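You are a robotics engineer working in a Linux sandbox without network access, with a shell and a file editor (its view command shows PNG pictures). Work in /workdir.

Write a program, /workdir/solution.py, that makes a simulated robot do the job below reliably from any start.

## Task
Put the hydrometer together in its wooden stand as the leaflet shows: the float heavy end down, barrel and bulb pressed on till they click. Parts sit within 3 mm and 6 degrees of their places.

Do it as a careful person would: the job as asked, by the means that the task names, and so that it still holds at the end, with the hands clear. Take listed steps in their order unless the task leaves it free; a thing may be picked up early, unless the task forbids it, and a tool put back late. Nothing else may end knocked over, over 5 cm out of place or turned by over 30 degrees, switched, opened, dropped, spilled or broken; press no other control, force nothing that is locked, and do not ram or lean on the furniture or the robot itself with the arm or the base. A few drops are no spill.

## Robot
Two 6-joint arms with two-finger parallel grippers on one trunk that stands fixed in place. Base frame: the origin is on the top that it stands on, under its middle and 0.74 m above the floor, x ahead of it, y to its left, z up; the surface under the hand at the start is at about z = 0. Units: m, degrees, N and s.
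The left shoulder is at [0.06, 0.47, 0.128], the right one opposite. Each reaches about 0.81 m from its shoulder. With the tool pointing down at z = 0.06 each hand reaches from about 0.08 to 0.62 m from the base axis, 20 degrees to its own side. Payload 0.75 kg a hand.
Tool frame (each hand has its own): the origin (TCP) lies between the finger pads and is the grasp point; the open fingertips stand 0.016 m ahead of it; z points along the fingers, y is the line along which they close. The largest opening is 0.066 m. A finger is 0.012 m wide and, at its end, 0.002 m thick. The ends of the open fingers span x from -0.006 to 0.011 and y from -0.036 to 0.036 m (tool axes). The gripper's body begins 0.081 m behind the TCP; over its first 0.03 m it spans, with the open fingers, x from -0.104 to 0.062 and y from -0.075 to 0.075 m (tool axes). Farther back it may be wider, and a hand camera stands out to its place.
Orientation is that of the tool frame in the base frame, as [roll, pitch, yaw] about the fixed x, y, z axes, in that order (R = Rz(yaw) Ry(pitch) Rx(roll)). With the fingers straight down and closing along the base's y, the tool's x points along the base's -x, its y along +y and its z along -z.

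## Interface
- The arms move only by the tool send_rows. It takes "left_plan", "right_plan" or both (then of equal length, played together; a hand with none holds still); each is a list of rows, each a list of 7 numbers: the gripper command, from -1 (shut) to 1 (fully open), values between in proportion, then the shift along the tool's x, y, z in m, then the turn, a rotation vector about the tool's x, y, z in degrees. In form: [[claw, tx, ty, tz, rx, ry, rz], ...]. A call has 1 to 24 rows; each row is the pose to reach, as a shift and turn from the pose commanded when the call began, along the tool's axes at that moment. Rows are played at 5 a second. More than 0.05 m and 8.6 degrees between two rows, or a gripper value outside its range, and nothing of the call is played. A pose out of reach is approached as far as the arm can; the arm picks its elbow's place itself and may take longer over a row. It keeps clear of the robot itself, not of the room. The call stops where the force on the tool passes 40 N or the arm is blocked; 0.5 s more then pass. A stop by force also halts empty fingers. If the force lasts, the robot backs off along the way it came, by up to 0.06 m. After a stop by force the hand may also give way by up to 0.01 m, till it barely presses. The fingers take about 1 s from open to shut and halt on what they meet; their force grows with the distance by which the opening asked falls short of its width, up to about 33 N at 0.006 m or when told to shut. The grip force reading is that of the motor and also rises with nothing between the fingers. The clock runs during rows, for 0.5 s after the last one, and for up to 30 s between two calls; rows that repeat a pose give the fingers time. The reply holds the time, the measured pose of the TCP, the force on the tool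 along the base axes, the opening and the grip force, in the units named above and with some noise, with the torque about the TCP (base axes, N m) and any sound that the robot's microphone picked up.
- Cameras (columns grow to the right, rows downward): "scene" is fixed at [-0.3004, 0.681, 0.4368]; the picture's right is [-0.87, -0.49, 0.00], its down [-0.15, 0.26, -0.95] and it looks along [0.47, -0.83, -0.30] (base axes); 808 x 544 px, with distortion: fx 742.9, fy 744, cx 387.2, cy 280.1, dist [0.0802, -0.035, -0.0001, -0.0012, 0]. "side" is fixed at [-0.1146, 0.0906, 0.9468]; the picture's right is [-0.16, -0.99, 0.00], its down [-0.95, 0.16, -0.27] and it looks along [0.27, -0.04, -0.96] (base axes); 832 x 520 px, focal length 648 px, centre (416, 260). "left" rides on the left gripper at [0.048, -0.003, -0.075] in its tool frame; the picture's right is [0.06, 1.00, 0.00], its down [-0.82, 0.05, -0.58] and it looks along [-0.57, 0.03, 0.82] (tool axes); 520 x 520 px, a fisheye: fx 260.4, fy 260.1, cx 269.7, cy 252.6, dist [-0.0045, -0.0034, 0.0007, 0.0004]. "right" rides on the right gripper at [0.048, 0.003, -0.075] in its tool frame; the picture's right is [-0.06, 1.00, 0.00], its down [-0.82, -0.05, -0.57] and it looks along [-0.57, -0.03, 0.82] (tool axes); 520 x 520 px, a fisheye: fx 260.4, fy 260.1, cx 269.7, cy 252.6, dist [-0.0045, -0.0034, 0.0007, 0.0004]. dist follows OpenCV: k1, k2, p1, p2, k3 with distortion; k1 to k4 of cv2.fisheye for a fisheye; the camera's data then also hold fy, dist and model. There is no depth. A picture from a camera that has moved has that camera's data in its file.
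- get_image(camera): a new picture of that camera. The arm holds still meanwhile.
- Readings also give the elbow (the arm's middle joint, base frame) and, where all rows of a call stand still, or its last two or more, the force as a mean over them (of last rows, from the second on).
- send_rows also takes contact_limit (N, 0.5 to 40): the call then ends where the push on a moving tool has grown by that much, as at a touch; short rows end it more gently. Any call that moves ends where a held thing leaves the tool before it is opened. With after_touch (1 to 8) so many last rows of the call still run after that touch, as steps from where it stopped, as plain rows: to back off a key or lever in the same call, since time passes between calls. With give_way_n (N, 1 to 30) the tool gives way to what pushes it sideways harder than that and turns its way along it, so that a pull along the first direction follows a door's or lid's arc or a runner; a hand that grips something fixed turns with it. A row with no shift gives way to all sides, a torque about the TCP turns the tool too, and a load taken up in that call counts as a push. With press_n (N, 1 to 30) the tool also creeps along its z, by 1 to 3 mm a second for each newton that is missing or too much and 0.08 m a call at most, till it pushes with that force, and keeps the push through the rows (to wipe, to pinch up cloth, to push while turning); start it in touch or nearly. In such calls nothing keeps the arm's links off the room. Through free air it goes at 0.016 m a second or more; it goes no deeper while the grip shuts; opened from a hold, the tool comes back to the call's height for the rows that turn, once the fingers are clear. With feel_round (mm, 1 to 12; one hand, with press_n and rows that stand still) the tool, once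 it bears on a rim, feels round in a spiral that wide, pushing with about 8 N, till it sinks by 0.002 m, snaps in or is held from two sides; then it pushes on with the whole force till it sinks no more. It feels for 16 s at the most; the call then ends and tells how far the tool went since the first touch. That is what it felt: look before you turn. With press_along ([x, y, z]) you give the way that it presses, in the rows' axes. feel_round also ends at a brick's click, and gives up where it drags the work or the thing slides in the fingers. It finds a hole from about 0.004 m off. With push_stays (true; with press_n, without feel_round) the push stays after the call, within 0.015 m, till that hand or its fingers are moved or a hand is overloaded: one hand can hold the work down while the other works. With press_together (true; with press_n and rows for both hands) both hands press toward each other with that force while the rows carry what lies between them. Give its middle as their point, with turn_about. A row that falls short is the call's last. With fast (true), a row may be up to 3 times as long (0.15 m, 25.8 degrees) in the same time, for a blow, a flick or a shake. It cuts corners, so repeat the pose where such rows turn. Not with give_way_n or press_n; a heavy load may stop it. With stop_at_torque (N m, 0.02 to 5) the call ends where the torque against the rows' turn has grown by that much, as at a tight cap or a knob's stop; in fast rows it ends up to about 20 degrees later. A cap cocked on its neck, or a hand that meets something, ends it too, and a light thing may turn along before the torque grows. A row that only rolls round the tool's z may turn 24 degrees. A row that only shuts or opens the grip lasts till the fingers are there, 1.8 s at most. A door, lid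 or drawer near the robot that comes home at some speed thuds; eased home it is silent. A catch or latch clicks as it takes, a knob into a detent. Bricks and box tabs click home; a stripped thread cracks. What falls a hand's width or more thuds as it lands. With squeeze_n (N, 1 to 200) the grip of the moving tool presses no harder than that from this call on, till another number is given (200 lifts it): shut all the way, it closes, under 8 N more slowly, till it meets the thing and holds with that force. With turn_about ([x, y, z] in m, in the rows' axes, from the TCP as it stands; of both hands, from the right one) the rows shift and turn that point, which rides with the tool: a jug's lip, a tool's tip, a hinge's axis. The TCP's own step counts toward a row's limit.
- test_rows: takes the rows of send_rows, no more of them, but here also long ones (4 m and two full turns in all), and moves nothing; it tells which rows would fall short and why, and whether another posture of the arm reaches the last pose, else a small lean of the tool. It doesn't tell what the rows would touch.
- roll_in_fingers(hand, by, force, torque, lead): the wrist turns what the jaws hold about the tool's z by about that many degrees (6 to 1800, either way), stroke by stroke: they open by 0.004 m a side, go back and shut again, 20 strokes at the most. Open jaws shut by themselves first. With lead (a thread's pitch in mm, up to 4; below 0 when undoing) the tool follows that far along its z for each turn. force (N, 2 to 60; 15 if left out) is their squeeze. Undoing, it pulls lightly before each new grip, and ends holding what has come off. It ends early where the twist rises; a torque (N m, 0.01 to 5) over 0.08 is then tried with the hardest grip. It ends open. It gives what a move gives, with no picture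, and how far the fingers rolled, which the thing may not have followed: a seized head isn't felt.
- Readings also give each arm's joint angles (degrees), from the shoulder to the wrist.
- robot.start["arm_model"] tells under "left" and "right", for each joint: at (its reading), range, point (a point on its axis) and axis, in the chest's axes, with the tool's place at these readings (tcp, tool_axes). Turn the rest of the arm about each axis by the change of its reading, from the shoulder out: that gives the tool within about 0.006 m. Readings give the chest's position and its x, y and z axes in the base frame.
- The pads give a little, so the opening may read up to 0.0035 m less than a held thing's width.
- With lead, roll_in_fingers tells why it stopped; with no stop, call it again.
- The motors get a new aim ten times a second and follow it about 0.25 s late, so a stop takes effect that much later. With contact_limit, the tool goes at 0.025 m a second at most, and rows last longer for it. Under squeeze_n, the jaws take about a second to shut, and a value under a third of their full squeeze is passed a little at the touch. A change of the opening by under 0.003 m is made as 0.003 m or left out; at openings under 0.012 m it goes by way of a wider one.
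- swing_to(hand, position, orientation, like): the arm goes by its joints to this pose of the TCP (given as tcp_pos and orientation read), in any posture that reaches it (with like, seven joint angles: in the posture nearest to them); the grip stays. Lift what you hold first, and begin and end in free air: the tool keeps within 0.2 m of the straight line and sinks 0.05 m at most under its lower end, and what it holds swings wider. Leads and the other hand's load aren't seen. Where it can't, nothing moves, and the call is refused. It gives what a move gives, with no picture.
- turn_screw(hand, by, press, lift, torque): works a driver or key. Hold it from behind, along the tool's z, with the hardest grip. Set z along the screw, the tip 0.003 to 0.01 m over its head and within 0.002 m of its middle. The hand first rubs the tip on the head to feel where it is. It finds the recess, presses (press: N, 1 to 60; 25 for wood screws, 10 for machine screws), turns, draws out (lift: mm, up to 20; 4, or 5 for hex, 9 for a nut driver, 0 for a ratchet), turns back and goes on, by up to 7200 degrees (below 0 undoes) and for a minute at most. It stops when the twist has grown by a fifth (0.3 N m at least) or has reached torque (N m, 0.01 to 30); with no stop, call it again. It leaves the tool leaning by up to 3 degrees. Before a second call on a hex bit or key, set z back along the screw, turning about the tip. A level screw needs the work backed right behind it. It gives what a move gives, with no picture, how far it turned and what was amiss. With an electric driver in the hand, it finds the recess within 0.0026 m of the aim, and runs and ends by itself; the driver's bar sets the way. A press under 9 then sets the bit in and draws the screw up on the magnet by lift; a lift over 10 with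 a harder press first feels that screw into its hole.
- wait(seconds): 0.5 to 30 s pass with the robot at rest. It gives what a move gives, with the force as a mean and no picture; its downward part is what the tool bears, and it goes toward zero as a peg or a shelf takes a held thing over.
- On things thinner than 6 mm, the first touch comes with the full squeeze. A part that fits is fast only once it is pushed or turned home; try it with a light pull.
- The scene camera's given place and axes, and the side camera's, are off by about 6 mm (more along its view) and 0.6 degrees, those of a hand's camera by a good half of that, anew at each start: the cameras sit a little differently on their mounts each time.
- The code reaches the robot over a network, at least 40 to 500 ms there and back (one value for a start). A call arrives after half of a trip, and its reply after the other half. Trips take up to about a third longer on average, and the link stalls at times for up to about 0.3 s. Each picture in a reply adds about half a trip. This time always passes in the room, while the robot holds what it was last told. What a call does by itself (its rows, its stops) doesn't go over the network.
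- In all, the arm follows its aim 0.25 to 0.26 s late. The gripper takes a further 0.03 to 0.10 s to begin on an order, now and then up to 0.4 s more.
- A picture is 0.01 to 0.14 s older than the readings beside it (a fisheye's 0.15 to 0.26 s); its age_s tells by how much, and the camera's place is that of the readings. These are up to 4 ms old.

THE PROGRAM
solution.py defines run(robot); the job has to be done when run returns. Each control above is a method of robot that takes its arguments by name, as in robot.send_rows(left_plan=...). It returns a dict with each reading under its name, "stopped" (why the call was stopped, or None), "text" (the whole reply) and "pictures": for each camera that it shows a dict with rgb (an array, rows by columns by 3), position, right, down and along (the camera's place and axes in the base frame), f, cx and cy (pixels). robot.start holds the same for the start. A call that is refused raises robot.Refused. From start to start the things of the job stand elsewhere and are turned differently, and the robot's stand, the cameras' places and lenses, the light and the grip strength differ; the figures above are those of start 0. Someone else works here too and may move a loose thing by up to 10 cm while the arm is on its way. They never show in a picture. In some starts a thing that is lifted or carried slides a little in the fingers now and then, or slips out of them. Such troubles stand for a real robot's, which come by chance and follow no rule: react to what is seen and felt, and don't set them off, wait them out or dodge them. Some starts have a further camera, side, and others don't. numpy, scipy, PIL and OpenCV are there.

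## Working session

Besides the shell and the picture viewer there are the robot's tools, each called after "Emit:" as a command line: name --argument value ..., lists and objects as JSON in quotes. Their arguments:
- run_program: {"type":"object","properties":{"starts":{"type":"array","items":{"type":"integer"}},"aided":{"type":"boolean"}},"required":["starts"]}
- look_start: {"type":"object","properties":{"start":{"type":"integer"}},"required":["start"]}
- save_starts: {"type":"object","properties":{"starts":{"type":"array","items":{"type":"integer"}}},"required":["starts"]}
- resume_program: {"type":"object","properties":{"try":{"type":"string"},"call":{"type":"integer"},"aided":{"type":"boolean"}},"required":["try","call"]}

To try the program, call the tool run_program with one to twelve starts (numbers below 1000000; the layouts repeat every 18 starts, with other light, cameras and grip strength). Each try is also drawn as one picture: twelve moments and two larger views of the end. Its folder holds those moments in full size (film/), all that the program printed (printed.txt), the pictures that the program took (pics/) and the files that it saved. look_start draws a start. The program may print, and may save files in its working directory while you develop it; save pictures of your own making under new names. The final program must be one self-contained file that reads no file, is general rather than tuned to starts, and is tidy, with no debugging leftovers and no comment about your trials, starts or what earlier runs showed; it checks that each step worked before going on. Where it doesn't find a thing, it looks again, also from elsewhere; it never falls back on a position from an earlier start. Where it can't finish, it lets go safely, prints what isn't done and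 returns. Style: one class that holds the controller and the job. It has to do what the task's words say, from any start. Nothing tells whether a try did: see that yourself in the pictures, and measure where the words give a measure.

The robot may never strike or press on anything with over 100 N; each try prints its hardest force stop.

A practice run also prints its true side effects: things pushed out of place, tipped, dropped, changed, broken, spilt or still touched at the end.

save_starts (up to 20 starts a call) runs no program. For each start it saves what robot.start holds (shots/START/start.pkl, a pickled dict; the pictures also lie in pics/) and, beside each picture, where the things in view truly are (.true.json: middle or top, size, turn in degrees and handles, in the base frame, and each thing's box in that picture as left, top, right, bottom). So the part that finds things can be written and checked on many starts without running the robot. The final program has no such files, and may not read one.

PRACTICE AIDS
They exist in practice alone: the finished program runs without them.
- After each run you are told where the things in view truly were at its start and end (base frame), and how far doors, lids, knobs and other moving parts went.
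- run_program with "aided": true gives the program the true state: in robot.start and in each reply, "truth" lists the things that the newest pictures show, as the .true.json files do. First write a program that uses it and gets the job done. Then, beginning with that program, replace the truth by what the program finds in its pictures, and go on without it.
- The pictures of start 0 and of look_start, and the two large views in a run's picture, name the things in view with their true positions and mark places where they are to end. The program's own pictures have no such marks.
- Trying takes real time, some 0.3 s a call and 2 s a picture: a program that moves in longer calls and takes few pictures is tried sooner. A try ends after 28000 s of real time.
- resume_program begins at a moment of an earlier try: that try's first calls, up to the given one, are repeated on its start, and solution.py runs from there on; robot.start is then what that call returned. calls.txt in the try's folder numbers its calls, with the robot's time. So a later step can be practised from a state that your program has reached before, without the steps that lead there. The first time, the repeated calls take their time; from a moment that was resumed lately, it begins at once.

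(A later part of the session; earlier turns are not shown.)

```bash
cd /workdir; wc -l src/*; cat src/a_geometry.py src/b_shapes.py
```

```text
  158 src/a_geometry.py
  169 src/b_shapes.py
  175 src/c_vision.py
  556 src/d_class.py
  459 src/e_job.py
    4 src/f_run.py
 1521 total
"""Assembles the hydrometer in its stand: nozzle, barrel, collar, float, bulb.

The hand cameras are the only source of places. Outlines of simple models are fitted to each picture, and one
Kalman filter holds the poses of all things together with the errors of the arms and of the camera mounts.
Lengths are in metres and angles in radians, except in the shape tables, which are in millimetres.
"""
from functools import partial
from types import SimpleNamespace as Record

import cv2
import numpy as np
from scipy.spatial.transform import Rotation

MM, DEG = 1e-3, np.pi / 180
X, Y, Z = 0, 1, 2


# ---------------------------------------------------------------- rigid frames (all take stacks of frames)

def frame(rotation, place=(0, 0, 0)):
    rotation, place = np.asarray(rotation), np.asarray(place)
    result = np.zeros(np.broadcast_shapes(rotation.shape[:-2], place.shape[:-1]) + (4, 4))
    result[..., :3, :3], result[..., :3, 3], result[..., 3, 3] = rotation, place, 1
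    return result


def shift(x, y, z):
    return frame(np.eye(3), np.stack(np.broadcast_arrays(x, y, z), -1))


def turn(axis, angle):
    result = np.tile(np.eye(4), np.shape(angle) + (1, 1))
    i, j = (axis + 1) % 3, (axis + 2) % 3
    result[..., i, i] = result[..., j, j] = np.cos(angle)
    result[..., j, i], result[..., i, j] = np.sin(angle), -np.sin(angle)
    return result


def twist(step):
    """The frame reached by a shift and a rotation vector."""
    step = np.array(step, float)
    rotation = Rotation.from_rotvec(step[..., 3:].reshape(-1, 3)).as_matrix()
    return frame(rotation.reshape(step.shape[:-1] + (3, 3)), step[..., :3])


def untwist(pose):
    rotation = Rotation.from_matrix(pose[..., :3, :3].reshape(-1, 3, 3)).as_rotvec()
    return np.concatenate([pose[..., :3, 3], rotation.reshape(pose.shape[:-2] + (3,))], -1)


def inverse(pose):
    back = pose[..., :3, :3].swapaxes(-1, -2)
    return frame(back, -(back @ pose[..., :3, 3:])[..., 0])


def apply(pose, points):
    return points @ pose[..., :3, :3].swapaxes(-1, -2) + pose[..., None, :3, 3]


def length(vectors):
    return np.sqrt((vectors * vectors).sum(-1))


def unit(vectors):
    return vectors / (length(vectors)[..., None] + 1e-12)


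def swung(pose, direction):
    """A frame's axes after the least turn that lays its z axis along a direction."""
    return Rotation.align_vectors([direction], [pose[:3, Z]])[0].as_matrix() @ pose[:3, :3]


def spread(*sizes):
    """Six sizes of a small motion, from three in millimetres and three in degrees."""
    return np.array(sizes) * [MM, MM, MM, DEG, DEG, DEG]


def pointing(azimuth, lean):
    """Tool axes with the fingers leaning from straight down toward an azimuth, the camera on the low side."""
    return turn(Z, azimuth) @ turn(Y, np.pi - lean)


# ---------------------------------------------------------------- the arms

SIDE = {'left': 1, 'right': -1}
UPPER_ARM, ELBOW_OFFSET, FOREARM, HAND = .3, .05955, .3, .1998
OPENING, PAD_GIVE = .066, .06 * MM
STIFFNESS = np.array([130, 220, 260, 55, 150, 30])
FRICTION = np.array([.15, .6, .4, .25, .25, .15]) * DEG
OFFSET, PLAY, BASE, LINKS, MOUNT = slice(0, 6), slice(6, 12), slice(12, 18), slice(18, 21), slice(21, 27)
ARM_DOUBT = np.r_[np.array([1, 1, 1, 2, 2.5, 3.5]) * DEG, np.array([.08, .08, .1, .15, .15, .15]) * DEG,
                  spread(5, 4, 4, .4, .4, 0), np.ones(3) * MM, spread(3.5, 3.5, 3.5, .25, .25, .25)]
NO_ERROR = np.zeros(len(ARM_DOUBT))


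def joint_frames(hand, angles, error=NO_ERROR):
    """Frames of the waist, shoulder, elbow, forearm roll, wrist pitch and tool."""
    q = np.moveaxis(angles + error[..., OFFSET] + error[..., PLAY], -1, 0)
    upper, fore, last = np.moveaxis(error[..., LINKS], -1, 0)
    waist = shift(.06, .47 * SIDE[hand], .128) @ twist(error[..., BASE]) @ turn(Z, q[0])
    shoulder = waist @ turn(Y, q[1])
    elbow = shoulder @ shift(ELBOW_OFFSET, 0, UPPER_ARM + upper) @ turn(Y, q[2])
    roll = elbow @ shift(0, 0, FOREARM + fore) @ turn(Z, q[3])
    pitch = roll @ turn(Y, q[4])
    return waist, shoulder, elbow, roll, pitch, pitch @ turn(Z, q[5]) @ shift(0, 0, HAND + last)


def tool_frame(hand, angles, error=NO_ERROR):
    return joint_frames(hand, angles, error)[-1]


def jacobian(hand, angles):
    """Motion of the tool, in base axes, for a turn of each joint."""
    frames = joint_frames(hand, angles)
    axes = np.array([pose[:3, axis] for pose, axis in zip(frames, (Z, Y, Y, Z, Y, Z))])
    levers = frames[-1][:3, 3] - np.array([pose[:3, 3] for pose in frames])
    return np.c_[np.cross(axes, levers), axes].T


def ideal_angles(hand, tool):
    wrist = tool[..., :3, 3] - HAND * tool[..., :3, Z] - [.06, .47 * SIDE[hand], .128]
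    upper, crook = np.hypot(UPPER_ARM, ELBOW_OFFSET), np.arctan2(ELBOW_OFFSET, UPPER_ARM)
    bend = np.arccos(np.clip((length(wrist) ** 2 - upper ** 2 - FOREARM ** 2) / (2 * upper * FOREARM), -1, 1))
    waist = np.arctan2(wrist[..., Y], wrist[..., X])
    shoulder = (np.arctan2(length(wrist[..., :2]), wrist[..., Z]) - crook
                - np.arctan2(FOREARM * np.sin(bend), upper + FOREARM * np.cos(bend)))
    rest = turn(Y, -shoulder - bend - crook) @ turn(Z, -waist) @ tool
    return np.stack([waist, shoulder, bend + crook, np.arctan2(rest[..., 1, 2], rest[..., 0, 2]),
                     np.arccos(np.clip(rest[..., 2, 2], -1, 1)), np.arctan2(rest[..., 2, 1], -rest[..., 2, 0])], -1)


def joint_room(hand, angles):
    """How far the joint nearest to the end of its useful range is from it."""
    q = angles * [-SIDE[hand], 1, 1, 1, 1, 1]
    low, high = np.array([[-25, -60, 22, -150, 15, -170], [75.5, 68, 165, 150, 123, 170]]) * DEG
    return np.minimum(q - low, high - q).min(-1)


def along(start, end, count):
    return np.linspace(start, end, count) * MM


def finger_balls(opening):
    """Balls (x, y, z, radius) on the skin of both fingers, in tool axes."""
    cuts = np.array([[-1.5, 8.5, 2, 16.5], [-4.5, 10, 5.5, 8], [-7.5, 11.5, 9, 0], [-12, 14, 14, -12],
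                     [-16, 17, 20, -25], [-22, 30, 30, -40], [-28, 38, 42, -55], [-32, 40, 44, -70]]) * MM
    return np.array([(x, side * (opening / 2 + y), z, 1.5 * MM) for low, high, thick, z in cuts
                     for x in (low, (low + high) / 2, high) for y in (0, thick) for side in (-1, 1)])


HAND_BALLS = np.concatenate([
    along((-22, -68, -94, 20), (-22, 68, -94, 20), 7), along((15, -68, -94, 20), (15, 68, -94, 20), 7),
    along((50, 0, -80, 22), (45, 0, -105, 22), 2), along((0, 0, -130, 48), (0, 0, -215, 48), 4),
    along((-55, 0, -140, 35), (-100, 0, -125, 40), 3)])
FOREARM_BALLS = np.r_[along((0, 0, 40, 45), (0, 0, 290, 38), 7), along((0, -35, -10, 45), (0, 35, -10, 45), 2)]
UPPER_ARM_BALLS = along((0, 0, 150, 35), (0, 0, 300, 40), 3)
FINGER_OUTLINE = np.array([[16.62, 19.6, -25], [7.91, 2.12, 17.27], [8.33, .17, 16.36], [-1.46, .01, 16.05],
                           [-21.12, 5.41, -39]]) * MM


# ---------------------------------------------------------------- shapes of the things

OTHER, TABLE, WOOD, WHITE, DARK, RED, YELLOW, BLUE, GLASS, GREEN, OCHRE, PLAIN = range(12)
AROUND = np.arange(36) * 10 * DEG


def circle(radius, x=0):
    return np.c_[np.cos(AROUND) * radius + x, np.sin(AROUND) * radius]


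def polygon(corners, x=0):
    corners = np.array(corners, float)
    steps = np.arange(0, 1, len(corners) / len(AROUND))[:len(AROUND) // len(corners), None]
    return np.concatenate([a + (b - a) * steps for a, b in zip(corners, np.roll(corners, -1, 0))]) + [x, 0]


def loft(*rings):
    """A closed surface through rings (outline, height, paint up to the next ring): up the outside, then inward."""
    points, paints = [], []
    for (outline, height, paint), (next_outline, next_height, _) in zip(rings, rings[1:]):
        a, b = np.c_[outline, np.full(len(AROUND), height)], np.c_[next_outline, np.full(len(AROUND), next_height)]
        count = int(length(b - a).min() // 16) + 1
        points += list(np.linspace(a, b, count + 1)[:-1])
        paints += [paint] * count
    return Record(points=np.array(points + [b]) * MM, paints=np.array(paints))


def lathe(*profile, x=0):
    return loft(*[(circle(radius, x), height, paint) for radius, height, paint in profile])


def block(width, depth, low, high, paint, x=0, hole=0):
    """Only the top has a dependable colour; the sides may be lit or in shade."""
    edge = polygon(np.array([(1, -1), (1, 1), (-1, 1), (-1, -1)]) * (width / 2, depth / 2), x)
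    rings = [(edge, low, PLAIN), (edge, high, paint), (np.roll(circle(hole, x), 4, 0), high, PLAIN)]
    return loft(*rings, *[(circle(0, x), high - .01, PLAIN)] * bool(hole))


def box(width, depth, low, high, x=0, y=0):
    return Record(pose=shift(x * MM, y * MM, (low + high) / 2 * MM), round=False,
                  half=np.array([width, depth, high - low]) / 2 * MM)


def drum(radius, low, high, x=0, y=0):
    return Record(pose=shift(x * MM, y * MM, (low + high) / 2 * MM), round=True,
                  half=np.array([radius, (high - low) / 2]) * MM)


def placed(pose, solids):
    return [Record(pose=pose @ solid.pose, round=solid.round, half=solid.half) for solid in solids]


def distance(solids, points):
    """Signed distance of points from the nearest of the solids."""
    nearest = np.full(points.shape[:-1], np.inf, np.float32)
    for solid in solids:
        back = inverse(solid.pose).astype(np.float32)
        x, y, z = np.abs(back[:3, :3] @ points.reshape(-1, 3).T.astype(np.float32) + back[:3, 3:])
        beyond = np.array([np.hypot(x, y), z] if solid.round else [x, y, z]) - solid.half[:, None].astype(np.float32)
        away = np.sqrt((np.maximum(beyond, 0) ** 2).sum(0)) + np.minimum(beyond.max(0), 0)
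        nearest = np.minimum(nearest, away.reshape(nearest.shape))
    return nearest


def squashed(shape, direction, factor):
    """A soft thing as it looks between the fingers."""
    meshes = [Record(points=mesh.points + (factor - 1) * (mesh.points @ direction)[..., None] * direction,
                     paints=mesh.paints) for mesh in shape.meshes]
    return Record(**{**vars(shape), 'meshes': meshes})


HEXAGON = polygon(circle(23.1)[::6])
LINES = [ring for z in (81, 91, 101) for ring in ((13.4, z - .6, BLUE), (13.4, z + .6, GLASS))]
BALL = [(25 * np.cos(a), 45 + 27 * np.sin(a), RED) for a in np.arange(-20, 91, 10) * DEG]
STEM = (7, 50, PLAIN), (2.9, 56.5, GREEN), (2.9, 69.3, PLAIN), (2.9, 82.3, RED), (2.9, 95, PLAIN), (0, 95, PLAIN)
WHOLE_FLOAT = lathe((0, 0, PLAIN), (6.8, 4, DARK), (7, 15, PLAIN), *STEM)
SHEET_SLOPE = 54 * DEG
SHEET = block(420, 325, -2, 0, WHITE)
SHEET_POSE = turn(X, SHEET_SLOPE) @ shift(0, .1625, 0)
ON_SHEET = apply(turn(X, SHEET_SLOPE), np.array([(x, y, 0) for x in along(-198, 198, 8) for y in along(12, 150, 3)]))
OFF_SHEET = np.r_[along((-198, -12, 0), (198, -12, 0), 8), along((225, 0, 0), (225, 60, 0), 3),
                  along((-225, 0, 0), (-225, 60, 0), 3)]
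MODELS = {
    'stand': Record(paint=WOOD, meshes=[block(120, 70, 0, 8, WOOD), block(60, 60, 8, 45, WOOD, hole=5.85)],
                    solids=[box(120, 70, 0, 8), box(60, 60, 0, 45)]),
    'short rack': Record(paint=WHITE, meshes=[block(170, 80, 0, 8, WHITE)],
                         solids=[box(170, 80, 0, 8), box(40, 40, 0, 46, 45), box(40, 40, 0, 46, -45)]),
    'long rack': Record(paint=WHITE, meshes=[block(240, 80, 0, 8, WHITE)],
                        solids=[box(240, 80, 0, 8), box(40, 40, 0, 41, 85), box(40, 40, 0, 41, -85)]),
    'leaflet': Record(paint=WHITE, solids=placed(SHEET_POSE, [box(460, 345, -40, 10)]) + [box(450, 90, 0, 170, y=165)],
                      meshes=[Record(points=apply(SHEET_POSE, SHEET.points), paints=SHEET.paints)]),
    'nozzle': Record(paint=DARK, solids=[drum(5.5, 0, 35), drum(16, 35, 47), drum(10, 47, 59)], meshes=[lathe(
        (0, 0, DARK), (2.5, 0, DARK), (5.45, 14.5, DARK), (5.45, 35, DARK), (16, 35, DARK), (16, 47, DARK),
        (10, 47, DARK), (10, 56.3, DARK), (8, 59, DARK), (0, 59, DARK))]),
    'barrel': Record(paint=BLUE, solids=[drum(13.5, 0, 135)], meshes=[lathe(
        (0, 0, GLASS), (13.3, 0, GLASS), *LINES, (13.5, 108.7, BLUE), (13.5, 113.5, GLASS), (13.3, 116, GLASS),
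        (11.3, 120.5, GLASS), (11.3, 135, GLASS), (0, 135, GLASS))]),
    'collar': Record(paint=YELLOW, solids=[drum(21, 0, 14)], meshes=[loft(
        (circle(14.2), 0, YELLOW), (HEXAGON, 0, OCHRE), (HEXAGON, 14, YELLOW), (circle(14.2), 14, OCHRE),
        (circle(14.2), 0, OCHRE))]),
    'float': Record(paint=RED, solids=[drum(7, 0, 54), drum(3, 54, 95)],
                    meshes=[lathe((0, 0, PLAIN), (7, 4, PLAIN), *STEM)]),
    'bulb': Record(paint=RED, solids=[drum(15.5, 0, 25), drum(23, 25, 70)], meshes=[lathe(
        (0, 0, RED), (15.4, 0, RED), (15.5, 16, RED), (16.5, 20, RED), (19.5, 25, RED), (22.3, 31, RED), *BALL)]),
}
for number, shape in enumerate(MODELS.values()):
    shape.label = 16 * (number + 1)
FIXTURES = ('stand', 'long rack', 'short rack')
PARTS = ('nozzle', 'barrel', 'collar', 'float', 'bulb')
MAST = ([drum(50, 0, 55), drum(45, 0, 105), box(240, 300, 540, 800, -130)]
        + placed(shift(0, 0, .09) @ turn(Y, -14 * DEG), [drum(26, 0, 560)]))
ARM_FEET = [solid for y in (470, -470) for solid in (drum(122, 0, 95, 60, y), drum(62, 0, 170, 60, y),
                                                     box(130, 100, 0, 70, -75, y))]
ROOM = [box(3000, 3000, -200, 0), box(3000, 200, 0, 2000, y=700), box(3000, 200, 0, 2000, y=-700),
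        box(200, 3000, 0, 2000, x=740), box(200, 3000, 0, 2000, x=-420)]
HEADROOM = box(3000, 3000, 0, 150)
WORKPLACE = np.array([[-.08, -.46], [.46, .46]])


# ---------------------------------------------------------------- how each thing may be found lying about

def rest(tilt=0, height=0, turns=1, period=360, wobble=0, spin=0):
    """An attitude on a level surface, and the headings at which to try it."""
    pose = shift(0, 0, height * MM) @ turn(Y, tilt * DEG) @ turn(Z, spin * DEG)
    return Record(poses=turn(Z, np.arange(turns) * period / turns * DEG) @ pose, wobble=wobble)


def sign(mark, area, *rests):
    """The middle and the area (mm, square mm) of the patch of paint that gives a thing away."""
    return Record(mark=np.array([mark]) * MM, area=area * MM ** 2, rests=rests)


SIGNS = {
    'stand': sign((0, 0, 22), 9000, rest(turns=6, period=180)),
    'short rack': sign((0, 0, 12), 14000, rest(turns=6, period=180)),
    'long rack': sign((0, 0, 10), 19000, rest(turns=6, period=180)),
    'nozzle': sign((0, 0, 40), 900, rest(wobble=1), rest(69, 2.3, 10, wobble=8), rest(95, 20, 10, wobble=10)),
    'barrel': sign((0, 0, 110), 130, rest(wobble=1.5), rest(90, 13.4, 12, wobble=1.5)),
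    'collar': sign((0, 0, 7), 1000, rest(0, 0, 2, 60, 1), rest(17, 6.5, 6, wobble=7), rest(17, 6.5, 6, wobble=7, spin=30)),
    'float': sign((0, 0, 89), 40, rest(wobble=2), rest(90, 7, 12, wobble=3)),
    'bulb': sign((0, 0, 40), 2500, rest(78, 15.5, 10, wobble=3), rest(wobble=1)),
}


# ---------------------------------------------------------------- how each part is taken and where it goes

def step(host, entry, release, seat, width, grips, lift, lean, squeeze):
    """Heights on the host at which the part's foot enters, is let go or pressed, and sits, and how it is gripped."""
    grips = [Record(height=height * MM, pad=shift(2.5 * MM, 0, depth * MM)) for height, depth in grips]
    return Record(host=host, entry=entry * MM, release=release * MM, seat=seat * MM, width=width * MM, grips=grips,
                  lift=lift * MM, lean=lean * DEG, squeeze=squeeze)


STEPS = {
    'nozzle': step('stand', 45, 13, 10, 32, [(43, 10)], 30, 25, 8),
    'barrel': step('nozzle', 59, 57, 47, 22.6, [(129, 11)], 55, 20, 200),
    'collar': step('barrel', 135, 62, 0, 42, [(9, 11), (11, 11)], 30, 30, 3),
    'float': step('barrel', 135, 59, 12, 6, [(88, 10)], 45, 25, 15),
    'bulb': step('barrel', 135, 130, 120, 50, [(46, 8), (46, 12)], 35, 45, 200),
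}
SOFT, SNAPPING = ('nozzle', 'collar', 'bulb'), ('barrel', 'bulb')
RACKS = {'barrel': 'short rack', 'float': 'long rack'}
SLIDE, WOBBLE = spread(5, .5, 5, 1, 10, 1), spread(.4, .4, .3, 1.5, 1.5, 0)
PECKS = np.array([(0, 0), (0, 0), (1, 0), (-1, 0), (0, 0), (0, .7), (0, -.7), (1.8, 0), (-1.8, 0), (0, 0)]) * MM
HOOK_TILT = 20 * DEG
HOOK = ((5, 18, 1), (5, 9, 1), (3.5, 3.5, 1), (-2.5, 2, 1), (-2.5, -2.5, .8), (-2, -4, .5), (-1, -6, .25), (0, -8, 0))
AWKWARD, UPRIGHT = 7, 1.5 * MM
```

```bash
cd /workdir; cat src/c_vision.py
```

```text
# ---------------------------------------------------------------- pictures

TABLE_COLOUR = np.array([103., 120., 106.])
CONTRAST = np.zeros((PLAIN + 1, 3), np.float32)
CONTRAST[[WOOD, WHITE, DARK, RED]] = (1, -.5, -.2), (.5, -.4, .5), (-.2, -.4, -.2), (1, -1, 0)
CONTRAST[[YELLOW, OCHRE, BLUE, GREEN]] = (.6, .1, -.5), (.1, -.1, -.7), (-.7, -.4, .5), (-.6, .2, -.4)
UNSEEN = 255
EDGE_BIAS, THROUGH_GLASS = .5, 2.5


def camera_frame(picture):
    left, _, right = np.linalg.svd(np.array([picture['right'], picture['down'], picture['along']]).T)
    return frame(left @ right, picture['position'])


def lens_radius(picture, angle):
    square = np.minimum(angle * angle, 2)
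    k = picture['dist']
    return angle * (1 + square * (k[0] + square * (k[1] + square * (k[2] + square * k[3]))))


def project(picture, points):
    radius = length(points[..., :2]) + 1e-12
    scale = lens_radius(picture, np.arctan2(radius, points[..., Z])) / radius
    return points[..., :2] * scale[..., None] * (picture['f'], picture['fy']) + (picture['cx'], picture['cy'])


def sight_lines(picture, pixels):
    flat = (pixels - np.array([picture['cx'], picture['cy']])) / (picture['f'], picture['fy'])
    angle = radius = length(flat)[..., None] + 1e-9
    for _ in range(3):
        angle = angle + radius - lens_radius(picture, angle)
    return np.concatenate([flat / radius * np.sin(angle), np.cos(angle)], -1)


def lookup(labels, pixels):
    column, row = np.moveaxis(np.rint(pixels).astype(int), -1, 0)
    height, width = labels.shape
    inside = (column > 1) & (row > 1) & (column < width - 2) & (row < height - 2)
    return np.where(inside, labels[row * inside, column * inside], UNSEEN)


def paints_of(image):
    """The paint that each pixel shows, in an image balanced to the colour of the table."""
    smooth = cv2.GaussianBlur(image, (0, 0), .9) + 1
    red, blue = np.log(smooth[..., 0] / smooth[..., 1]), np.log(smooth[..., 2] / smooth[..., 1])
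    paints = np.full(red.shape, OTHER, np.uint8)
    paints[(red + blue < -.14) & (red < -.04) & (blue > -.3)] = TABLE
    paints[(red + blue >= -.14) & (red > -.09) & (red < .12) & (blue < .1) & (smooth[..., 1] > 85)] = WHITE
    paints[(red > .14) & (blue < -.22)] = WOOD
    paints[(red > .05) & (blue < -.4 - .7 * red)] = YELLOW
    paints[(red > .55) & (blue > -.4)] = RED
    paints[(blue > .15) & (red < -.1)] = BLUE
    paints[(red < -.4) & (blue < -.15)] = GREEN
    paints[smooth.max(-1) < 52] = DARK
    return paints


def facets(mesh, pose):
    """Corners, centres and visibility of a mesh's facets, in camera axes."""
    this = apply(pose, mesh.points)
    following = np.roll(this, -1, 1)
    centres = (this[:-1] + this[1:] + following[:-1] + following[1:]) / 4
    facing = (np.cross(following[:-1] - this[1:], following[1:] - this[:-1]) * centres).sum(-1) < 0
    return this, following, centres, facing


def drawing(picture, shape, pose):
    """Pixel corners, distances and labels of the facets that face the camera."""
    corners, depths, labels = [], [], []
    for mesh in shape.meshes:
        this, _, centres, facing = facets(mesh, pose)
        facing &= unit(centres)[..., Z] > .3
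        a = np.rint(project(picture, this) * 16).astype(np.int32)
        b = np.roll(a, -1, 1)
        corners.append(np.stack([a[:-1], b[:-1], b[1:], a[1:]], 2)[facing])
        beneath = shape.paint in (WOOD, WHITE) and mesh is shape.meshes[0]
        depths.append(length(centres)[facing] + beneath)
        labels.append(shape.label + mesh.paints[np.nonzero(facing)[0]])
    return [np.concatenate(column) for column in (corners, depths, labels)]


def render(hidden, drawings):
    corners, depths, labels = (np.concatenate(column) for column in zip(*drawings))
    canvas = np.zeros(hidden.shape, np.uint8)
    order = np.argsort(-depths)
    for quad, value in zip(corners[order], labels[order].tolist()):
        cv2.fillConvexPoly(canvas, quad, value, cv2.LINE_8, 4)
    canvas[hidden] = UNSEEN
    return canvas


def edge_points(picture, pose, starts, ends, inner, paints):
    """Points spaced along edges given in camera axes, with the outward normal of each in the picture."""
    span = length(project(picture, ends) - project(picture, starts)) / 3
    counts = np.where(span > .02, np.clip(np.ceil(span), 1, 40), 0).astype(int)
    edge = np.repeat(np.arange(len(counts)), counts)
    share = (np.arange(len(edge)) - np.repeat(np.cumsum(counts) - counts, counts) + .5) / counts[edge]
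    points = starts[edge] + (ends - starts)[edge] * share[:, None]
    pixels = project(picture, points)
    normals = unit(project(picture, points + (ends - starts)[edge] * .01) - pixels)[:, ::-1] * (1, -1)
    inward = project(picture, points + (inner[edge] - points) * .01) - pixels
    normals *= -np.sign((inward * normals).sum(1))[:, None]
    return Record(points=apply(inverse(pose), points), pixels=pixels, normals=normals, paints=paints[edge],
                  weights=np.minimum(span[edge] / counts[edge], 1))


def outline(picture, shape, pose):
    """Points on a thing's silhouette and on the borders between its paints."""
    edges = []
    for mesh in shape.meshes:
        this, following, centres, facing = facets(mesh, pose)
        paints = np.broadcast_to(mesh.paints[:, None], facing.shape)
        shown = np.pad(paints * facing, ((1, 1), (0, 0)))
        below, above = ((shown[1:-1] != beside) & (beside != BLUE) for beside in (shown[:-2], shown[2:]))
        for border, starts, ends in ((below, this[:-1], following[:-1]), (above, this[1:], following[1:]),
                                     (~np.roll(facing, 1, 1), this[:-1], this[1:]),
                                     (~np.roll(facing, -1, 1), following[:-1], following[1:])):
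            border = border & facing & (paints != PLAIN)
            edges.append((starts[border], ends[border], centres[border], paints[border]))
    return edge_points(picture, pose, *(np.concatenate(column) for column in zip(*edges)))


def subset(edges, chosen):
    return Record(**{key: value[chosen] for key, value in vars(edges).items()})


def finger_corners(opening):
    return np.array([(FINGER_OUTLINE + (0, opening / 2, 0)) * (1, side, 1) for side in (-1, 1)])


def finger_outline(picture, pose, opening):
    corners = apply(pose, finger_corners(opening))
    inner = np.repeat(corners[:, [0, 2, 4]].mean(1), 4, 0)
    return edge_points(picture, pose, corners[:, :-1].reshape(-1, 3), corners[:, 1:].reshape(-1, 3), inner,
                       np.full(8, DARK))


def finger_mask(picture, pose, opening):
    height, width = picture['rgb'].shape[:2]
    mask = np.zeros((height, width), np.uint8)
    for corners, far in zip(apply(pose, finger_corners(opening)), (-1000, 1000)):
        line = project(picture, np.linspace(corners[:-1], corners[1:], 8, axis=1).reshape(-1, 3))
        foot = line[-1] + 300 * unit(line[-1] - line[-2])
        shape = np.r_[[(far, line[0, 1] - 8), line[0] - (0, 8)], line[2:], [foot, (far, foot[1])]]
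        cv2.fillPoly(mask, [np.rint(shape).astype(np.int32)], 1)
    mask[int(.86 * height):] = 1
    return cv2.dilate(mask, np.ones((5, 5))) > 0


def find_edges(image, pixels, normals, paints, reach):
    """Offset along each normal of the nearest clear step from the given paint to anything else, and its strength."""
    steps = np.arange(-reach - 2.5, reach + 2.6, .5)
    across = normals[:, None, None, ::-1] * (1, -1) * np.array([-1, 0, 1])[:, None]
    spots = (pixels[:, None, None] + normals[:, None, None] * steps[:, None, None] + across).astype(np.float32)
    spots = spots.reshape(len(pixels), -1, 2)
    colours = cv2.remap(image, spots[..., 0], spots[..., 1], cv2.INTER_LINEAR, borderMode=cv2.BORDER_REPLICATE)
    profile = colours.reshape(len(pixels), len(steps), 3, 3).mean(2)
    change = (profile[:, :-4] + profile[:, 1:-3] - profile[:, 3:-1] - profile[:, 4:]) / 2
    slope = np.where(paints[:, None] == GLASS, np.minimum(length(change), 7 + .05 * length(change)),
                     (change * CONTRAST[paints][:, None]).sum(-1))
    before, at, after, steps = slope[:, :-2], slope[:, 1:-1], slope[:, 2:], steps[3:-3]
    peaks = (at >= before) & (at > after)
    best = np.argmax(peaks * np.minimum(at, 25 + .1 * at) * np.exp(-.5 * (steps / reach) ** 2), 1)
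    before, at, after, peaks = (values[np.arange(len(best)), best] for values in (before, at, after, peaks))
    return steps[best] + peaks * .25 * (before - after) / np.minimum(before - 2 * at + after, -1e-6), at * peaks


def pixel_slopes(picture, pose, points):
    """Pixels of a thing's points, and how they move when the thing moves along and about its own axes."""
    pixels = project(picture, apply(pose, points))
    moved = project(picture, apply(pose @ twist(np.eye(6) * 1e-6), points))
    return pixels, np.moveaxis(moved - pixels, 0, -1) * 1e6
```

```bash
cd /workdir; sed -n 1,290p src/d_class.py
```

```text
# ---------------------------------------------------------------- controller and job

class Trouble(Exception):
    """A step did not go as planned."""


class Assembler:
    def __init__(self, robot):
        self.robot = robot
        self.random = np.random.default_rng(0)
        self.slots, size = {}, 0
        for name in (*SIDE, *MODELS):
            self.slots[name] = slice(size, size + (len(ARM_DOUBT) if name in SIDE else 6))
            size = self.slots[name].stop
        self.doubt = np.diag(np.r_[ARM_DOUBT, ARM_DOUBT, np.zeros(6 * len(MODELS))] ** 2)
        self.things, self.last_seen, self.done, self.heard, self.setbacks = {}, {}, [], '', 0
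        self.arms = {hand: Record(angles=None, error=NO_ERROR.copy(), sag=np.zeros(6), claw=1., wide=OPENING,
                                  table=TABLE_COLOUR) for hand in SIDE}
        self.read(robot.start)
        for hand, arm in self.arms.items():
            arm.aim = arm.angles.copy()
            arm.mount = inverse(tool_frame(hand, arm.angles)) @ camera_frame(robot.start['pictures'][hand])

    # ------------------------------------------------------------ what is known

    def read(self, reply):
        self.heard += reply.get('heard', '')
        for hand, arm in self.arms.items():
            sign = -SIDE[hand]
            angles = np.radians(reply[hand + '_joint angles'])[[0, 1, 3, 4, 5, 6]] * [sign, 1, 1, sign, 1, sign]
            axes = Rotation.from_euler('xyz', reply[hand + '_orientation'], degrees=True).as_matrix()
            self.note_posture(hand, angles, frame(axes, reply[hand + '_tcp_pos']))
            arm.opening, arm.squeeze = reply[hand + '_width'], reply[hand + '_finger_force']
            arm.force = np.array(reply[hand + '_contact_force'])

    def note_posture(self, hand, angles, tool):
        """Sharpens the coarse joint readings by the tool's pose, and lets the joints' play drift with the motion."""
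        arm, nominal = self.arms[hand], tool_frame(hand, angles)
        scale = spread(.1, .1, .1, .04, .04, .04)
        slopes = jacobian(hand, angles) / scale[:, None]
        miss = (untwist(inverse(nominal) @ tool).reshape(2, 3) @ nominal[:3, :3].T).ravel() / scale
        angles = angles + np.linalg.solve(slopes.T @ slopes + np.eye(6) / (.06 * DEG) ** 2, slopes.T @ miss)
        if arm.angles is not None:
            kept = np.exp(-np.abs(angles - arm.angles).max() / (15 * DEG))
            play = np.arange(len(self.doubt))[self.slots[hand]][PLAY]
            arm.error[PLAY] *= kept
            self.doubt[play] *= kept
            self.doubt[:, play] *= kept
            self.doubt[play, play] += (1 - kept ** 2) * ARM_DOUBT[PLAY] ** 2
        arm.angles = angles

    def pose(self, name, step=None):
        """Best guess of a tool's or thing's frame in the base frame, optionally after steps of the filter's state."""
        own = np.zeros(len(self.doubt))[self.slots[name]] if step is None else step[..., self.slots[name]]
        if name in SIDE:
            return tool_frame(name, self.arms[name].angles, self.arms[name].error + own)
        thing = self.things[name]
        return (self.pose(thing.carrier, step) if thing.carrier else np.eye(4)) @ thing.pose @ twist(own)

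    def camera(self, hand, step=None):
        arm = self.arms[hand]
        error = arm.error + (0 if step is None else step[..., self.slots[hand]])
        return self.pose(hand, step) @ arm.mount @ twist(error[..., MOUNT])

    def expected(self, hand, name):
        """Where a camera should see a thing, how that depends on the filter's state, and its covariance."""
        steps = np.r_[[np.zeros(len(self.doubt))], np.eye(len(self.doubt)) * 1e-6]
        poses = inverse(self.camera(hand, steps)) @ self.pose(name, steps)
        slopes = untwist(inverse(poses[0]) @ poses[1:]).T * 1e6
        return Record(pose=poses[0], slopes=slopes, doubt=slopes @ self.doubt @ slopes.T)

    def assume(self, name, pose, doubt, carrier=None):
        """Starts afresh with a thing at a pose, give or take some motion, both in its carrier's axes."""
        self.things[name] = Record(pose=pose, carrier=carrier, shape=MODELS[name])
        self.doubt[self.slots[name]] = self.doubt[:, self.slots[name]] = 0
        self.loosen(name, doubt)

    def loosen(self, name, doubt):
        """Allows for motion of a thing: about the tool's origin if it is held, else about its own foot."""
        thing = self.things[name]
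        root = np.kron(np.eye(2), thing.pose[:3, :3].T)
        if thing.carrier in SIDE:
            root[:3, 3:] = root[:3, :3] @ np.cross(np.eye(3), thing.pose[:3, 3]).T
        root *= doubt
        root[5] *= name in (*FIXTURES, 'collar')
        self.doubt[self.slots[name], self.slots[name]] += root @ root.T

    def absorb(self, guess, fit):
        floor = np.eye(6) + fit.sureness @ np.diag(spread(.15, .15, .15, .1, .1, .1) ** 2)
        sureness, pull = np.linalg.solve(floor, fit.sureness), np.linalg.solve(floor, fit.pull)
        gain = self.doubt @ guess.slopes.T @ np.linalg.inv(np.eye(6) + sureness @ guess.doubt)
        step = gain @ pull
        self.doubt -= gain @ sureness @ guess.slopes @ self.doubt
        self.doubt = (self.doubt + self.doubt.T) / 2
        for hand, arm in self.arms.items():
            arm.error += step[self.slots[hand]]
        for name, thing in self.things.items():
            thing.pose = thing.pose @ twist(step[self.slots[name]])

    def held(self, hand):
        return next((name for name, thing in self.things.items() if thing.carrier == hand), None)

    # ------------------------------------------------------------ seeing

    def take_view(self, hand):
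        arm = self.arms[hand]
        picture = self.robot.get_image(camera=hand)['pictures'][hand]
        rgb = picture['rgb'].astype(np.float32)
        rays = sight_lines(picture, np.dstack(np.meshgrid(*map(np.arange, rgb.shape[1::-1])))[::4, ::4])
        colours = cv2.blur(rgb, (5, 5))[::4, ::4][self.over_workplace(hand, rays, 0) & (rays[..., Z] > .6)]
        colours = colours[colours.min(1) > 30]
        greenness = colours[:, 1] ** 2 / (colours[:, 0] * colours[:, 2])
        if len(colours) > 200:
            arm.table = np.median(colours[greenness > .9 * np.percentile(greenness, 90)], 0)
        image = (rgb * (TABLE_COLOUR / arm.table)).astype(np.float32)
        view = Record(hand=hand, picture=picture, rays=rays, image=image)
        if not self.held(hand) and arm.opening > .03:
            self.fit_fingers(view)
        rim = cv2.resize(rays[..., Z], rgb.shape[1::-1]) < np.cos(60 * DEG)
        view.hidden = rim | finger_mask(picture, self.expected(hand, hand).pose, arm.opening)
        view.paints = np.where(view.hidden, np.uint8(UNSEEN), paints_of(view.image))
        return view

    @staticmethod
    def hit(camera, rays, height):
        """Where sight lines meet a level plane."""
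        rays = rays @ camera[:3, :3].T
        return camera[:3, 3] + rays * ((height - camera[Z, 3]) / np.minimum(rays[..., Z], -1e-3))[..., None]

    def over_workplace(self, hand, rays, height):
        spots = self.hit(self.camera(hand), rays, height)[..., :2]
        return ((spots > WORKPLACE[0]) & (spots < WORKPLACE[1])).all(-1)

    def fit_fingers(self, view):
        guess, opening = self.expected(view.hand, view.hand), self.arms[view.hand].opening
        reaches = (24, 16, 10, 5, 3, 2) if guess.doubt[X, X] > (1.5 * MM) ** 2 else (3, 2)
        fit = self.fit(view, guess, guess.pose, lambda pose: finger_outline(view.picture, pose, opening), reaches)
        if fit.support > .6:
            self.absorb(guess, fit)

    def others(self, view, name):
        """Drawings of all that may hide a thing."""
        back, clear = inverse(self.camera(view.hand)), (name, 'barrel') if name == 'float' else (name,)
        return [drawing(view.picture, thing.shape, back @ self.pose(other))
                for other, thing in self.things.items() if other not in clear]

    def visible_edges(self, view, name, pose, others):
        shape = self.things[name].shape
        edges = outline(view.picture, shape, pose)
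        labels = render(view.hidden, others + [drawing(view.picture, shape, pose)])
        inside, outside = (lookup(labels, edges.pixels + edges.normals * gap) for gap in (-1.4, 2))
        edges.shown = (inside == shape.label + edges.paints) & (outside != UNSEEN) & (outside % 16 != edges.paints)
        edges.deep = lookup(labels, edges.pixels - edges.normals * 5.5) == inside
        edges.covered = (inside > 0) & (inside // 16 != shape.label // 16) | (outside == UNSEEN)
        edges.bare = lookup(labels, edges.pixels + edges.normals * 6) == 0
        return edges

    @staticmethod
    def fit(view, guess, pose, edges_at, reaches=(4, 3, 2, 1.5)):
        """Pulls an outline onto the picture's edges, held back by the guess."""
        result = Record(pose=pose, support=0, amount=0, strain=0)
        for index, reach in enumerate(reaches):
            if index % 2 == 0:
                edges = edges_at(result.pose)
            if edges.weights.sum() < 4:
                return Record(pose=pose, support=0, amount=0, strain=0)
            pixels, slopes = pixel_slopes(view.picture, result.pose, edges.points)
            offsets, strengths = find_edges(view.image, pixels, edges.normals, edges.paints, reach)
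            rows = np.einsum('nk,nkj->nj', edges.normals, slopes)
            step = untwist(inverse(guess.pose) @ result.pose)
            targets = offsets + rows @ step
            for width in (1, .5, .35):
                misses = targets - rows @ step
                weights = edges.weights * np.clip((strengths - 3) / 10, 0, 1) / (1 + (misses / width / reach) ** 2) ** 2
                levers = weights[:, None] * (rows - weights @ rows / (weights.sum() + 1 / EDGE_BIAS ** 2))
                result.sureness, result.pull = levers.T @ rows, levers.T @ targets
                force = np.linalg.solve(np.eye(6) + result.sureness @ guess.doubt, result.pull)
                step = guess.doubt @ force
            telling = edges.weights * np.where(edges.paints == GLASS, .15, 1)
            result.pose, result.strain, result.amount = guess.pose @ twist(step), step @ force, telling.sum()
            result.support = telling @ ((strengths > 5) / (1 + np.abs(targets - rows @ step) ** 3)) / result.amount
        return result

    def search(self, view, guess, edges, count=400):
        """The pose, among those that the guess allows, whose outline best parts the right paints from the rest."""
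        edges = subset(edges, edges.shown & (edges.paints != GLASS))
        if edges.weights.sum() < 4:
            return guess.pose, 0
        edges = subset(edges, self.random.choice(len(edges.weights), 60, p=edges.weights / edges.weights.sum()))
        gaps = np.where(edges.deep & (np.arange(60) % 2 == 0), 5, 1.8)[:, None] * edges.normals
        distances = length(apply(guess.pose, edges.points))[:, None]
        probes = np.concatenate([sight_lines(view.picture, edges.pixels + sign * gaps) * distances for sign in (-1, 1)])
        probes = apply(inverse(guess.pose), probes)
        paints = np.where(edges.paints == OCHRE, YELLOW, edges.paints)
        sizes, axes = np.linalg.eigh(guess.doubt)
        best = np.zeros(6)
        for scale in (1.2, .4, .15):
            draws = best + self.random.normal(size=(count, 6)) * scale * (np.arange(count) > 0)[:, None]
            poses = guess.pose @ twist(draws @ (axes * np.sqrt(np.abs(sizes))).T)
            inside, outside = np.split(lookup(view.paints, project(view.picture, apply(poses, probes))), 2, 1)
            seen = (inside != UNSEEN) & (outside != UNSEEN)
            right = (inside == paints).astype(int) - (outside == paints)
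            scores = (right * seen).sum(1) / np.maximum(seen.sum(1), 45)
            winner = np.argmax(scores - .004 * (draws ** 2).sum(1))
            best = draws[winner]
        return poses[winner], scores[winner]

    def match(self, view, name, others, guess, reaches=(4, 3, 2, 1.5)):
        """Fits a thing near a guess. None if too little of it should be in sight."""
        edges = self.visible_edges(view, name, guess.pose, others)
        if edges.weights @ edges.shown < max(8, .3 * edges.weights @ edges.covered):
            return None

        def edges_at(pose):
            found = self.visible_edges(view, name, pose, others)
            return subset(found, found.shown)

        slopes = pixel_slopes(view.picture, guess.pose, edges.points[edges.shown])[1]
        sway = np.sqrt(np.einsum('nki,ij,nkj->n', slopes, guess.doubt, slopes).mean())
        starts = [guess.pose, self.search(view, guess, edges)[0]] if sway > 1.5 else [guess.pose]
        fits = [self.fit(view, guess, start, edges_at, reaches) for start in starts]
        return max(fits, key=lambda fit: fit.support - .003 * fit.strain)

    def held_shape(self, name):
        thing, shape = self.things[name], MODELS[name]
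        if name in SOFT:
            arm = self.arms[thing.carrier]
            return squashed(shape, thing.pose[Y, :3], min(1, (arm.opening + PAD_GIVE * arm.squeeze) / STEPS[name].width))
        return Record(**{**vars(shape), 'meshes': [WHOLE_FLOAT]}) if name == 'float' else shape

    def track(self, view, name):
        """True if the thing is seen where it is expected, False if it is missed there, None if that is hidden."""
        thing, others = self.things[name], self.others(view, name)
        if thing.carrier in SIDE:
            thing.shape = self.held_shape(name)
        elif thing.carrier and name == 'float':
            view = Record(**{**vars(view), 'image': view.image * THROUGH_GLASS})
        for second_try in (False, True):
            guess = self.expected(view.hand, name)
            fit = self.match(view, name, others, guess)
            if fit is None:
                return None
            self.trace(view, name, fit)
            if second_try or not thing.carrier or fit.support > .6 and fit.strain < 15:
                break
            self.loosen(name, SLIDE if thing.carrier in SIDE else WOBBLE)
        if fit.support > .5 and fit.strain < 40:
            self.absorb(guess, fit)
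            return True
        return False

    def patches(self, view, name):
        """Sight lines to the patches of a thing's paint that have about its size, the likeliest first."""
        sign, camera = SIGNS[name], self.camera(view.hand)
        inside = self.over_workplace(view.hand, view.rays, 0) | self.over_workplace(view.hand, view.rays, sign.mark[0, Z])
        mask = np.uint8(view.paints == MODELS[name].paint) & cv2.resize(np.uint8(inside), view.paints.shape[::-1])
        groups = cv2.connectedComponents(cv2.dilate(mask, np.ones((5, 5))))[1]
        counts, *sums = (np.bincount(groups[rows, columns], weights, 1) for weights in (None, columns, rows))
        rays = sight_lines(view.picture, np.transpose(sums)[counts > 0] / counts[counts > 0, None])
        reaches = length(self.hit(camera, rays, sign.mark[0, Z]) - camera[:3, 3])
        misfits = np.abs(np.log(counts[counts > 0] * (reaches / view.picture['f']) ** 2 / sign.area))
        likely = (misfits < (2.5 if name in RACKS else 1.3)) & (reaches < (.48 if name in PARTS else .58))
        return rays[likely][np.argsort(misfits[likely])[:6]]

    def suppose(self, view, name, pose, wobble):
        """Enters a thing at a trial pose. The guess is pinned to the sight line through its patch."""
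        sign = SIGNS[name]
        self.assume(name, pose, spread(80, 80, 0 if name in FIXTURES else 1.5 + wobble / 5, wobble, wobble, 15))
        guess = self.expected(view.hand, name)
        slopes = pixel_slopes(view.picture, guess.pose, sign.mark)[1][0]
        leeway = view.picture['f'] * (.25 * np.sqrt(sign.area) + 2 * MM) / length(apply(guess.pose, sign.mark)[0])
        shared = guess.doubt @ slopes.T
        guess.doubt = guess.doubt - shared @ np.linalg.solve(slopes @ shared + np.eye(2) * leeway ** 2, shared.T)
        return guess

    def trial_poses(self, view, name):
        sign, camera = SIGNS[name], self.camera(view.hand)
        plates = [solid for other in FIXTURES if other in self.things and other != name
                  for solid in placed(self.pose(other), MODELS[other].solids)]
        for ray in self.patches(view, name):
            for rest in sign.rests:
                for pose in rest.poses:
                    mark = apply(pose, sign.mark)[0]
                    low, high = (shift(*self.hit(camera, ray, floor + mark[Z]) - mark) @ pose for floor in (0, 8 * MM))
                    gap = distance(plates, np.r_[low[:2, 3], 0])
                    if gap > 0 or rest.wobble > 5:
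                        yield low, rest.wobble
```

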